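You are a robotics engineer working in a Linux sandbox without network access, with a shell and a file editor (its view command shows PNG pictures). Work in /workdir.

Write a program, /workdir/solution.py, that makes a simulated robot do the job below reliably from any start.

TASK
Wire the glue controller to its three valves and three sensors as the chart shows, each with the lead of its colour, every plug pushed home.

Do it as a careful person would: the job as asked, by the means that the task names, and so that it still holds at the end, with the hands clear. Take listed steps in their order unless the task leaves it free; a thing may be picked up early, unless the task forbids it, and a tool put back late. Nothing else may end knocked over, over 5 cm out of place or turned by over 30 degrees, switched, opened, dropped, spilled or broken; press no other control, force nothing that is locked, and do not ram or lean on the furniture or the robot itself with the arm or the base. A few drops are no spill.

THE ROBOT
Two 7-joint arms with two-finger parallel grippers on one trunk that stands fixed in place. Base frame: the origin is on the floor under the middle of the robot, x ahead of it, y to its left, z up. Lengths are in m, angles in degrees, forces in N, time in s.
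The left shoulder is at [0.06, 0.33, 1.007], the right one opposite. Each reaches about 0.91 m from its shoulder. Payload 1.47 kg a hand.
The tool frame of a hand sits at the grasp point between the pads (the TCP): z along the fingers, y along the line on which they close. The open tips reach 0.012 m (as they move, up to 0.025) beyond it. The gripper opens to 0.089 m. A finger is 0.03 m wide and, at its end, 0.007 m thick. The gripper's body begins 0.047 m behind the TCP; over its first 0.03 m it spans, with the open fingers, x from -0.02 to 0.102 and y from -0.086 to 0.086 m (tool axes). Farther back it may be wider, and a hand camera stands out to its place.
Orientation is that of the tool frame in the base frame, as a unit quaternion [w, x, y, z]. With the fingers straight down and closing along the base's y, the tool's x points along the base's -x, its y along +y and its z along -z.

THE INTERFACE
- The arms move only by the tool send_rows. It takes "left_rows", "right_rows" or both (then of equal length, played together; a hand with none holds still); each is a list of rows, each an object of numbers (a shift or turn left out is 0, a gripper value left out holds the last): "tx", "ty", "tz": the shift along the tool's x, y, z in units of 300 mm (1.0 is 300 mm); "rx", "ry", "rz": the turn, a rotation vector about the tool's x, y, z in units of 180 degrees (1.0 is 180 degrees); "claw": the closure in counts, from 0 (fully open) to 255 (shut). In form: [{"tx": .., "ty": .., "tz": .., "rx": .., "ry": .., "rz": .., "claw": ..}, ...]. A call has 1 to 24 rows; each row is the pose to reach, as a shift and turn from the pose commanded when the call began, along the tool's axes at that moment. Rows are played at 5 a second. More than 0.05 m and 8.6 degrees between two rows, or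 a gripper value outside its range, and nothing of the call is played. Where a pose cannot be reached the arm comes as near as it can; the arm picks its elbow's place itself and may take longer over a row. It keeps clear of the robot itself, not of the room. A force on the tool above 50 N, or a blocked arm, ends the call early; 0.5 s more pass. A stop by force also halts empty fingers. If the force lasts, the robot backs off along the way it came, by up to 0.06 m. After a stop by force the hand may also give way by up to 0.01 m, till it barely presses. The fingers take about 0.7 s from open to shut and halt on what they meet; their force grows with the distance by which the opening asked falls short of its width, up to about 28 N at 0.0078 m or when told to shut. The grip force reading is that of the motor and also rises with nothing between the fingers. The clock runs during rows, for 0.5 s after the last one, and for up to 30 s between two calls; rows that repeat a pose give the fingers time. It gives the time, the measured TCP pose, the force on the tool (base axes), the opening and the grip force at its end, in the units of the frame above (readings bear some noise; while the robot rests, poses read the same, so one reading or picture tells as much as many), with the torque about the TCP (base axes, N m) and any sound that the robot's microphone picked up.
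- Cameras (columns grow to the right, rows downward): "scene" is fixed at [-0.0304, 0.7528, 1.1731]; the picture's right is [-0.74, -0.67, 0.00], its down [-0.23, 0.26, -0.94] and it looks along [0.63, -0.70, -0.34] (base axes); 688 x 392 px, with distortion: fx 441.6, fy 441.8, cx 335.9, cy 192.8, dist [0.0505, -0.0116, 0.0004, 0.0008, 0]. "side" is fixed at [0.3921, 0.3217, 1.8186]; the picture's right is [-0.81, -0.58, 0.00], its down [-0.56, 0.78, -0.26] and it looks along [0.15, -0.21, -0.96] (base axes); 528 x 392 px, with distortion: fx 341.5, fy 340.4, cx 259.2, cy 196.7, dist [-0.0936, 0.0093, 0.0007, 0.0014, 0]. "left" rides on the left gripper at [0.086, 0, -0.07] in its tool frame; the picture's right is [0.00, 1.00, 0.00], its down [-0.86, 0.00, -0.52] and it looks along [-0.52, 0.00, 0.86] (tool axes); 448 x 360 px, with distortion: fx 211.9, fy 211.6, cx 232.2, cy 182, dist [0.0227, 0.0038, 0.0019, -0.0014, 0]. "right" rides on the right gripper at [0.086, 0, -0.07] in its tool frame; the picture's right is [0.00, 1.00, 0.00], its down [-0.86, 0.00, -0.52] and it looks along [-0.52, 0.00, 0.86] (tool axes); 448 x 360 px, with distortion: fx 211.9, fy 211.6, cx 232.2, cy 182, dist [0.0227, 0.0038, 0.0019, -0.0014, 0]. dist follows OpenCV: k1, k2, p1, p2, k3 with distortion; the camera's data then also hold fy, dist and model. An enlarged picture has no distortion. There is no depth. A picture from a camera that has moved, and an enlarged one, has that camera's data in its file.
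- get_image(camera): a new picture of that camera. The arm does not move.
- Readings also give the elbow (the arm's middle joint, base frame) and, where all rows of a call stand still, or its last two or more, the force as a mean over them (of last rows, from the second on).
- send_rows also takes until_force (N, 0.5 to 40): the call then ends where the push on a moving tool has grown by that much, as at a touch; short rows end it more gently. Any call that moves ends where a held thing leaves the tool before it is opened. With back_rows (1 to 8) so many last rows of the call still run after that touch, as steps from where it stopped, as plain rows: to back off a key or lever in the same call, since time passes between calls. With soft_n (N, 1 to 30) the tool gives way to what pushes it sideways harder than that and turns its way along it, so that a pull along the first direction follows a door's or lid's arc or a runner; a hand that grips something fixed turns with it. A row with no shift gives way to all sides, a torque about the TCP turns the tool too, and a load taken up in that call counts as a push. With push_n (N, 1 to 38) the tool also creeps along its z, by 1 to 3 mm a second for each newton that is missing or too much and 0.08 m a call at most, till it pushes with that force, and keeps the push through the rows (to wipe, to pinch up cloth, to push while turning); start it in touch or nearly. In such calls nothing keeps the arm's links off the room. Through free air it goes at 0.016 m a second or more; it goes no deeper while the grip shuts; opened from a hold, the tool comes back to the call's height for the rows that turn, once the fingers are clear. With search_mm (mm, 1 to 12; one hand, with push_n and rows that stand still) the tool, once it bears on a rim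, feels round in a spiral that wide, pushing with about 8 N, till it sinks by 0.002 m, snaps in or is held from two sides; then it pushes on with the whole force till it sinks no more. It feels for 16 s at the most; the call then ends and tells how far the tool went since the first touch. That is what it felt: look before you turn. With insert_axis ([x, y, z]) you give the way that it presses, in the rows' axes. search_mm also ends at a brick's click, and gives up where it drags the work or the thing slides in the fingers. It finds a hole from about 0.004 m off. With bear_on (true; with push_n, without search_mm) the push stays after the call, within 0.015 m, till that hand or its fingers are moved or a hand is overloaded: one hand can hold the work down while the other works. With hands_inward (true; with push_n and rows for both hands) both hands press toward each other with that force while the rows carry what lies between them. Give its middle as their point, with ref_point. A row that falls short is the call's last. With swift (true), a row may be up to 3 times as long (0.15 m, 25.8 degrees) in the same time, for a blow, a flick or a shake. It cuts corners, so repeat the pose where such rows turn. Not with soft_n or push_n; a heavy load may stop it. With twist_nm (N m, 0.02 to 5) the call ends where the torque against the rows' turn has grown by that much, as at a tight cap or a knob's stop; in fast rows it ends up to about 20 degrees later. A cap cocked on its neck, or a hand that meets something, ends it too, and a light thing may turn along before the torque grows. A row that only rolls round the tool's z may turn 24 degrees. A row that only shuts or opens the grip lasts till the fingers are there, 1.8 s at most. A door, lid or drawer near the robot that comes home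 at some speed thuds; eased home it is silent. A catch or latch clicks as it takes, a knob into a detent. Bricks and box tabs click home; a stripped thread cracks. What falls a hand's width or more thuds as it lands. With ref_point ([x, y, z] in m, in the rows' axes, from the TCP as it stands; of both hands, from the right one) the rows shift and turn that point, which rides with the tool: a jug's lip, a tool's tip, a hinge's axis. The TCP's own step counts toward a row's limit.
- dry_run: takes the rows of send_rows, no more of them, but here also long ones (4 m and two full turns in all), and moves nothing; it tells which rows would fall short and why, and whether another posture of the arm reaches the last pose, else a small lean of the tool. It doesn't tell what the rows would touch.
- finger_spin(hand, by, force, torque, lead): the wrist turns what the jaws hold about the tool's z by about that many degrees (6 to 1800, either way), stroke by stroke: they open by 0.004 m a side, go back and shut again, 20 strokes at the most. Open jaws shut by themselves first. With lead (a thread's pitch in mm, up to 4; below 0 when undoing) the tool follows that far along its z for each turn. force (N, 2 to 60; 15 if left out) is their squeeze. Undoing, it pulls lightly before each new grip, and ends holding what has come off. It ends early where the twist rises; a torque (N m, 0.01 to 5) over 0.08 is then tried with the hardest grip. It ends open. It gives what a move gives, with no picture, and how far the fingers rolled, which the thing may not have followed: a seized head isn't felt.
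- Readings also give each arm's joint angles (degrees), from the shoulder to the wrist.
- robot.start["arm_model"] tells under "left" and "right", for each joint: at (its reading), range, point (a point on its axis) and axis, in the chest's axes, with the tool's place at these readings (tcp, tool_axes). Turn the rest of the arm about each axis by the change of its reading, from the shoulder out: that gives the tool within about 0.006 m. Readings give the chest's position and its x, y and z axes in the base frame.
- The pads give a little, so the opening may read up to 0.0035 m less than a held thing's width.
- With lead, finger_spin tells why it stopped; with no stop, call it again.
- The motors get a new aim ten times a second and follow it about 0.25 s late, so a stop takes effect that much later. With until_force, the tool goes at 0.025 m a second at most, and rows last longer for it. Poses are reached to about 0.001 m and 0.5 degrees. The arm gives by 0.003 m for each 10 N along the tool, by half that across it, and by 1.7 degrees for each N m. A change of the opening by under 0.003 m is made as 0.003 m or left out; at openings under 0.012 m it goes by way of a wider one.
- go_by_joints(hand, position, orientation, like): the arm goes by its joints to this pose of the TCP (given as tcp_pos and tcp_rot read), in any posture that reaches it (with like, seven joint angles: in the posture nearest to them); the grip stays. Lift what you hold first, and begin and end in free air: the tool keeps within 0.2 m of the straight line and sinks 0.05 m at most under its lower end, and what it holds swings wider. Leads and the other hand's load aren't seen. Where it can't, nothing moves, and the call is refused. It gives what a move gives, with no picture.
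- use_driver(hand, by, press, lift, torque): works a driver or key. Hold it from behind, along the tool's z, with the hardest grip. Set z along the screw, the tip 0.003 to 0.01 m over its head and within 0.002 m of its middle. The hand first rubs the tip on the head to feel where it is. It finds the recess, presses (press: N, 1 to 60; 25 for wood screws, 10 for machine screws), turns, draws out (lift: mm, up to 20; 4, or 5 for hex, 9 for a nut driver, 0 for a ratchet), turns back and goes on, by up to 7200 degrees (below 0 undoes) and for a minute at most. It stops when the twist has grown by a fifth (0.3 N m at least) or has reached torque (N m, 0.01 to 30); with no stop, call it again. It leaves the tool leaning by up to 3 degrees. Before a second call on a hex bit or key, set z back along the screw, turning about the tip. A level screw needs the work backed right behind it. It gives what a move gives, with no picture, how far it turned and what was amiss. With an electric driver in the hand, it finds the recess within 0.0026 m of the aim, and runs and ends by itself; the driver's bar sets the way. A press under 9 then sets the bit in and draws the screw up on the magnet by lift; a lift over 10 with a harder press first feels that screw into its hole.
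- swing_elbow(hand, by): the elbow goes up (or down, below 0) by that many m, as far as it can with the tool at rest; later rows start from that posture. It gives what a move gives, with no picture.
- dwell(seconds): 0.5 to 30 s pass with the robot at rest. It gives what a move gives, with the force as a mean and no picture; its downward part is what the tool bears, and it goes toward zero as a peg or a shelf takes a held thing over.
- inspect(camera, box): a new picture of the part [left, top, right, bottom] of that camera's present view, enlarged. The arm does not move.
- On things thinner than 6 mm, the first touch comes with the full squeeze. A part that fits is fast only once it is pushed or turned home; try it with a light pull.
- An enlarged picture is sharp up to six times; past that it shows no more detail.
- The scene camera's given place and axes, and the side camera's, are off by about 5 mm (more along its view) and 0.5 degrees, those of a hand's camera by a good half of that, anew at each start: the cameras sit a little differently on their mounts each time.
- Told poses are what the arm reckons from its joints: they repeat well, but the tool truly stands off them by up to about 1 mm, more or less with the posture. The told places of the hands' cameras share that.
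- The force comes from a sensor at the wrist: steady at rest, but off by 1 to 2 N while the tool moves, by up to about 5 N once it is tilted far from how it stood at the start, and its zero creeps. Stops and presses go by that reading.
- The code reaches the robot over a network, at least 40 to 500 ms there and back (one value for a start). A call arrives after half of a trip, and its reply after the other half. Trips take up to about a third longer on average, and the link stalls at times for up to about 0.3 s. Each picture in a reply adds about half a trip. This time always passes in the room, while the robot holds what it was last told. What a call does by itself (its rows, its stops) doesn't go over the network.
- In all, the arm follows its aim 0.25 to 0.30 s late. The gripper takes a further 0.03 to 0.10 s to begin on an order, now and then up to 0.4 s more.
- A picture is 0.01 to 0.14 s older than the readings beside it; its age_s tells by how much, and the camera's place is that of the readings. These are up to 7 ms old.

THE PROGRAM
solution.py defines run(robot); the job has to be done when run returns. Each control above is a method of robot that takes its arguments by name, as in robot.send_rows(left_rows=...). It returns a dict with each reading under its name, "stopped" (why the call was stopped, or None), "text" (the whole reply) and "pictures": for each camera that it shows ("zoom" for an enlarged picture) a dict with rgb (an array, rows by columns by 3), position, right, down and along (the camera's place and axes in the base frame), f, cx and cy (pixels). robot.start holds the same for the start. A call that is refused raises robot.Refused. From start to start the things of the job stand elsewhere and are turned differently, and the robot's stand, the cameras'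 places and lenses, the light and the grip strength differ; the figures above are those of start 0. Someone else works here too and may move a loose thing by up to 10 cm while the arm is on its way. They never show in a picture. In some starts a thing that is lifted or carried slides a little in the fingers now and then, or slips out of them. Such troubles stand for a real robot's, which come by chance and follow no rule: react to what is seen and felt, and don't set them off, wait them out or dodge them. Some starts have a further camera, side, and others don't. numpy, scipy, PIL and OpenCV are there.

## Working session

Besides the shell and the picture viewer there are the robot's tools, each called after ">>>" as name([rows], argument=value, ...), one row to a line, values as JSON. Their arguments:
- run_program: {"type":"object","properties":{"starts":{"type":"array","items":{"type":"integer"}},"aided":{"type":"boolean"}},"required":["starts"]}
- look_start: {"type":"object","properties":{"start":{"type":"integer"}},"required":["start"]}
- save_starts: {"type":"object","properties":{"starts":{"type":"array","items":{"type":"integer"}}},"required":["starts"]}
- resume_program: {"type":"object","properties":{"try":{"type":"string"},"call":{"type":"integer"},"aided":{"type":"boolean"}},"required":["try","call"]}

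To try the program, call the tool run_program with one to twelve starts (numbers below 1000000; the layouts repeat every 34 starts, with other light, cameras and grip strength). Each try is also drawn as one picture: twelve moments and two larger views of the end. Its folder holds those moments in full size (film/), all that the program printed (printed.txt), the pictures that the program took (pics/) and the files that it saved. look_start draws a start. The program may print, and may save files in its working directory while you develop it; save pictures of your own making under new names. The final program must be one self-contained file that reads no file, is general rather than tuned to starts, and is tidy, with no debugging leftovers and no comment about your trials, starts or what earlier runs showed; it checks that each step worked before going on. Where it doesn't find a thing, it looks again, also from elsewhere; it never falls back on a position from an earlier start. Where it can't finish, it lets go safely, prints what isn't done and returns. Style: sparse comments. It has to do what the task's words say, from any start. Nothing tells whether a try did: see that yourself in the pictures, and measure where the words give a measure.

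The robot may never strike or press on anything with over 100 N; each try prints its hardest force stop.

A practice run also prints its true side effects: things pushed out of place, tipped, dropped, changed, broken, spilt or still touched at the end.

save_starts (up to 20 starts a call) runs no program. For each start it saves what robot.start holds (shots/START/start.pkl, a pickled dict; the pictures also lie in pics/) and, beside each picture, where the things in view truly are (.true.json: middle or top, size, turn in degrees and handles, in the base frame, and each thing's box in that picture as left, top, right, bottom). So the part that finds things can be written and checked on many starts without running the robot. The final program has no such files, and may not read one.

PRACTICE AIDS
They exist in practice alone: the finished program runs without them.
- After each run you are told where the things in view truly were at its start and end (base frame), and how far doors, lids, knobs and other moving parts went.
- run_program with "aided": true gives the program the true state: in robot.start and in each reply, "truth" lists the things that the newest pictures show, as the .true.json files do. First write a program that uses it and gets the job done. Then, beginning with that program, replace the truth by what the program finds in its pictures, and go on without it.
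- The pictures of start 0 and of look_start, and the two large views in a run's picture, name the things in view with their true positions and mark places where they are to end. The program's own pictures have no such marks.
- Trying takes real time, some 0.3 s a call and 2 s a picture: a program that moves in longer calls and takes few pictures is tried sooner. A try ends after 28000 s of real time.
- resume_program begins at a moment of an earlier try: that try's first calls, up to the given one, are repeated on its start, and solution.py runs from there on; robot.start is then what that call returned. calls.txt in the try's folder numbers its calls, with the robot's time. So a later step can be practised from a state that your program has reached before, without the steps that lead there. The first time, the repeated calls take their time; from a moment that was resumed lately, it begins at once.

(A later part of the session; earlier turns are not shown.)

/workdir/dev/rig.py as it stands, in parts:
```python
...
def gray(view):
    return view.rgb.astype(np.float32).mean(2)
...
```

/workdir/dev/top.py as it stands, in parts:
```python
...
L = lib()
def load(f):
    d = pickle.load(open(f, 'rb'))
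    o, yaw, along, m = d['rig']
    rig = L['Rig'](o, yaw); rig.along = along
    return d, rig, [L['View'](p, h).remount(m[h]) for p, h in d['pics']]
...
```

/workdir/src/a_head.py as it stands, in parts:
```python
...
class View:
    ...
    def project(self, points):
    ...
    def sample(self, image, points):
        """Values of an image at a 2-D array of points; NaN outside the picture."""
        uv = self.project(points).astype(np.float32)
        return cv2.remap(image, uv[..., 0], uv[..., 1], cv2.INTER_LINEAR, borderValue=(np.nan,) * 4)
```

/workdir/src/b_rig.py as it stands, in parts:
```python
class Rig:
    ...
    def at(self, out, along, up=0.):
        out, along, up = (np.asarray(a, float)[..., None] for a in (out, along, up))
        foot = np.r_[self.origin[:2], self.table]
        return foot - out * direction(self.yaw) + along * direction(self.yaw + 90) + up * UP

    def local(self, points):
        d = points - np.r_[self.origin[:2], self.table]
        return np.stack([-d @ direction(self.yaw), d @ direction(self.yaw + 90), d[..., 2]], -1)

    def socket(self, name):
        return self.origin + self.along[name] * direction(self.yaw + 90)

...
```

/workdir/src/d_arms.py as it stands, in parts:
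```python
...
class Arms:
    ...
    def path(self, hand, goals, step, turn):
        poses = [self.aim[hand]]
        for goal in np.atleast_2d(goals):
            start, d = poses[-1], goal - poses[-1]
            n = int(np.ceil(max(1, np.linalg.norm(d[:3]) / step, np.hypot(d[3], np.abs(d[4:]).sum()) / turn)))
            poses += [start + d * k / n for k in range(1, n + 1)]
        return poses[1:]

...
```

View /tmp/a.png

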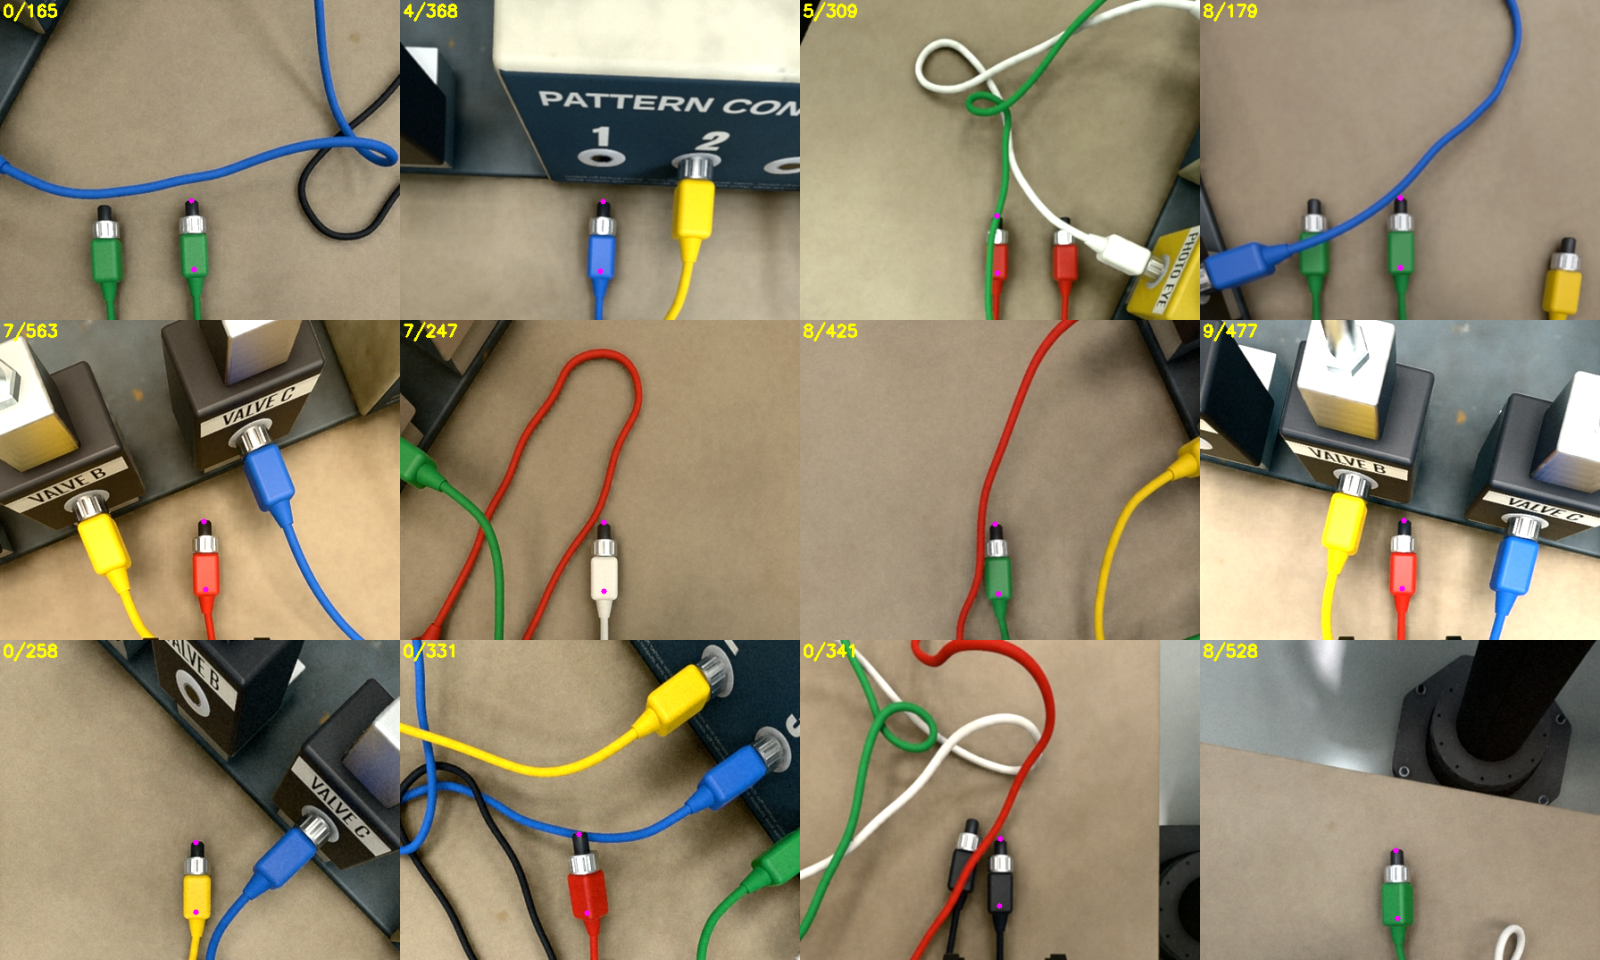

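```bash
cd /workdir; cat > /tmp/edge.py <<'EOF'
import sys, glob, numpy as np
sys.path.insert(0,'/workdir/dev')
from top import load, L
for f in sorted(glob.glob('runs/018*/030_map.pkl')+glob.glob('runs/017_start[12]/03[01]_map.pkl')):
    d, rig, views = load(f)
    def prof(out, along):
        g = rig.at(out, along, 0.); R = []
        for v in views:
            s = v.sample(v.rgb, g); t = d['tints'][v.hand]
            R.append(np.log((s[...,0]+8)/(s[...,2]+8)) / np.log((t[0]+8)/(t[2]+8)))
        return np.nanmedian(np.concatenate(R, 1), 1)
    o, a = np.mgrid[.2:.36:.002, -.5:.5:.01]; p = prof(o, a); e = o[np.argmax(p < .5), 0]
    a, o = np.mgrid[.45:.8:.002, .05:.25:.01]; p = prof(o, a); l = a[np.argmax(~(p > .5)), 0], np.isnan(p[np.argmax(~(p > .5))])
    p = prof(o, -a); r = a[np.argmax(~(p > .5)), 0], np.isnan(p[np.argmax(~(p > .5))])
    print(f, rig.origin.round(3), 'edge %.3f' % e, 'left', l, 'right', r)
EOF
python3 /tmp/edge.py 2>/dev/null
cat > /tmp/dep.py <<'EOF'
import sys, glob, os, numpy as np
sys.path.insert(0,'/workdir/dev')
from top import load, L
np.set_printoptions(suppress=True, precision=1, linewidth=200)
for run in sorted(glob.glob('runs/018*')):
    f = sorted(glob.glob(run + '/*_map.pkl'), key=lambda f: int(os.path.basename(f).split('_')[0]))[-1]
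    d, rig, views = load(f)
    views = [L['classify'](v, d['tints'][v.hand], rig.table) for v in views]
    R = []; S = []
    for s in L['PATTERN']:
        c = [c for c in L['CHART'] if s in L['CHART'][c]][0]
        home = L['posed'](rig.socket(s) - .017 * L['direction'](rig.yaw), rig.yaw, 0)
        best = (0, home)
        V = sorted(views, key=lambda v: np.abs(v.project(home[:3])[0] - v.gray.shape[1] / 2) + 1000 * abs(v.position[1] - home[1]))
        v = V[0]
        sc, p = L['climb'](L['plug_score'](v, c, 1.5), home, [.002, .001, 0, 3, 0])
        R.append(rig.local(p[:3])[0] * 1e3 - 17); S.append(sc * 10)
    print(run, np.array(R), np.array(S))
EOF
python3 /tmp/dep.py
```

```text
runs/017_start1/030_map.pkl [ 0.581 -0.03   0.792] edge 0.280 left (np.float64(0.602), np.False_) right (np.float64(0.612), np.False_)
runs/017_start2/031_map.pkl [0.631 0.07  0.792] edge 0.280 left (np.float64(0.6), np.False_) right (np.float64(0.61), np.False_)
runs/018_start0/030_map.pkl [0.681 0.068 0.792] edge 0.280 left (np.float64(0.602), np.False_) right (np.float64(0.608), np.False_)
runs/018_start3/030_map.pkl [ 0.581 -0.08   0.792] edge 0.280 left (np.float64(0.598), np.False_) right (np.float64(0.608), np.False_)
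runs/018_start4/030_map.pkl [0.631 0.021 0.792] edge 0.280 left (np.float64(0.598), np.False_) right (np.float64(0.61), np.False_)
runs/018_start5/030_map.pkl [0.582 0.02  0.792] edge 0.280 left (np.float64(0.598), np.False_) right (np.float64(0.612), np.False_)
runs/018_start6/030_map.pkl [ 0.682 -0.031  0.792] edge 0.280 left (np.float64(0.6), np.False_) right (np.float64(0.61), np.False_)
runs/018_start7/030_map.pkl [ 0.681 -0.079  0.792] edge 0.280 left (np.float64(0.602), np.False_) right (np.float64(0.61), np.False_)
runs/018_start8/030_map.pkl [0.681 0.071 0.792] edge 0.280 left (np.float64(0.598), np.False_) right (np.float64(0.61), np.False_)
runs/018_start9/030_map.pkl [0.631 0.02  0.792] edge 0.280 left (np.float64(0.6), np.False_) right (np.float64(0.604), np.False_)
runs/018_start0 [ 0.2  0.2  0.1  0.1  0.4  1.5  1.   1.   0.7 -0.5  2.  -2.4] [6.5 5.6 7.  6.6 5.2 5.4 6.4 4.2 4.4 6.3 6.5 6. ]
runs/018_start3 [ 0.8  1.6  0.7 -1.1  1.1 -0.6 -1.2 -2.6  1.2  1.2  0.6 -1.9] [6.7 5.6 6.7 5.6 4.4 5.9 5.7 4.1 4.1 5.8 6.7 5.9]
runs/018_start4 [ 0.6  0.4  0.5  0.7  1.  -1.6  2.2 -1.8  2.3  1.4  1.8  1.2] [6.6 5.3 6.6 6.4 5.2 5.4 6.4 4.5 5.2 6.7 6.5 5.8]
runs/018_start5 [ 1.1  1.2  1.1 -0.3  1.7 -0.2  0.8  0.8  0.8  0.3  7.6 -2. ] [6.5 5.6 7.1 5.8 4.3 5.5 5.7 5.  4.2 6.  8.4 6. ]
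runs/018_start6 [-0.2  0.8  1.  -0.5  0.3 -0.4 -0.7 -1.  -0.6  0.4  1.2 -0.6] [6.5 5.8 6.6 5.9 4.8 6.2 5.9 4.4 4.  6.3 6.6 6.1]
runs/018_start7 [ 0.5  0.3  0.1 -3.4  1.  -0.8 -0.3 -0.9 -1.6 -4.   1.  -2.4] [6.7 5.4 6.8 5.7 3.8 6.5 5.8 4.7 2.5 5.9 6.8 5.6]
runs/018_start8 [ 0.6  0.5  0.4 -3.7 -4.   0.6 -2.9 -3.5  1.   1.2  1.4 -1.6] [6.2 4.8 7.5 6.3 5.2 6.1 6.1 5.5 3.9 6.5 6.7 5.8]
runs/018_start9 [-0.6  1.2  0.8 -0.5  1.8 -1.   0.8  0.   0.4 -2.5  2.5  1.7] [6.6 6.  6.4 5.7 5.1 5.3 6.3 4.3 4.3 6.  6.7 5.8]
```

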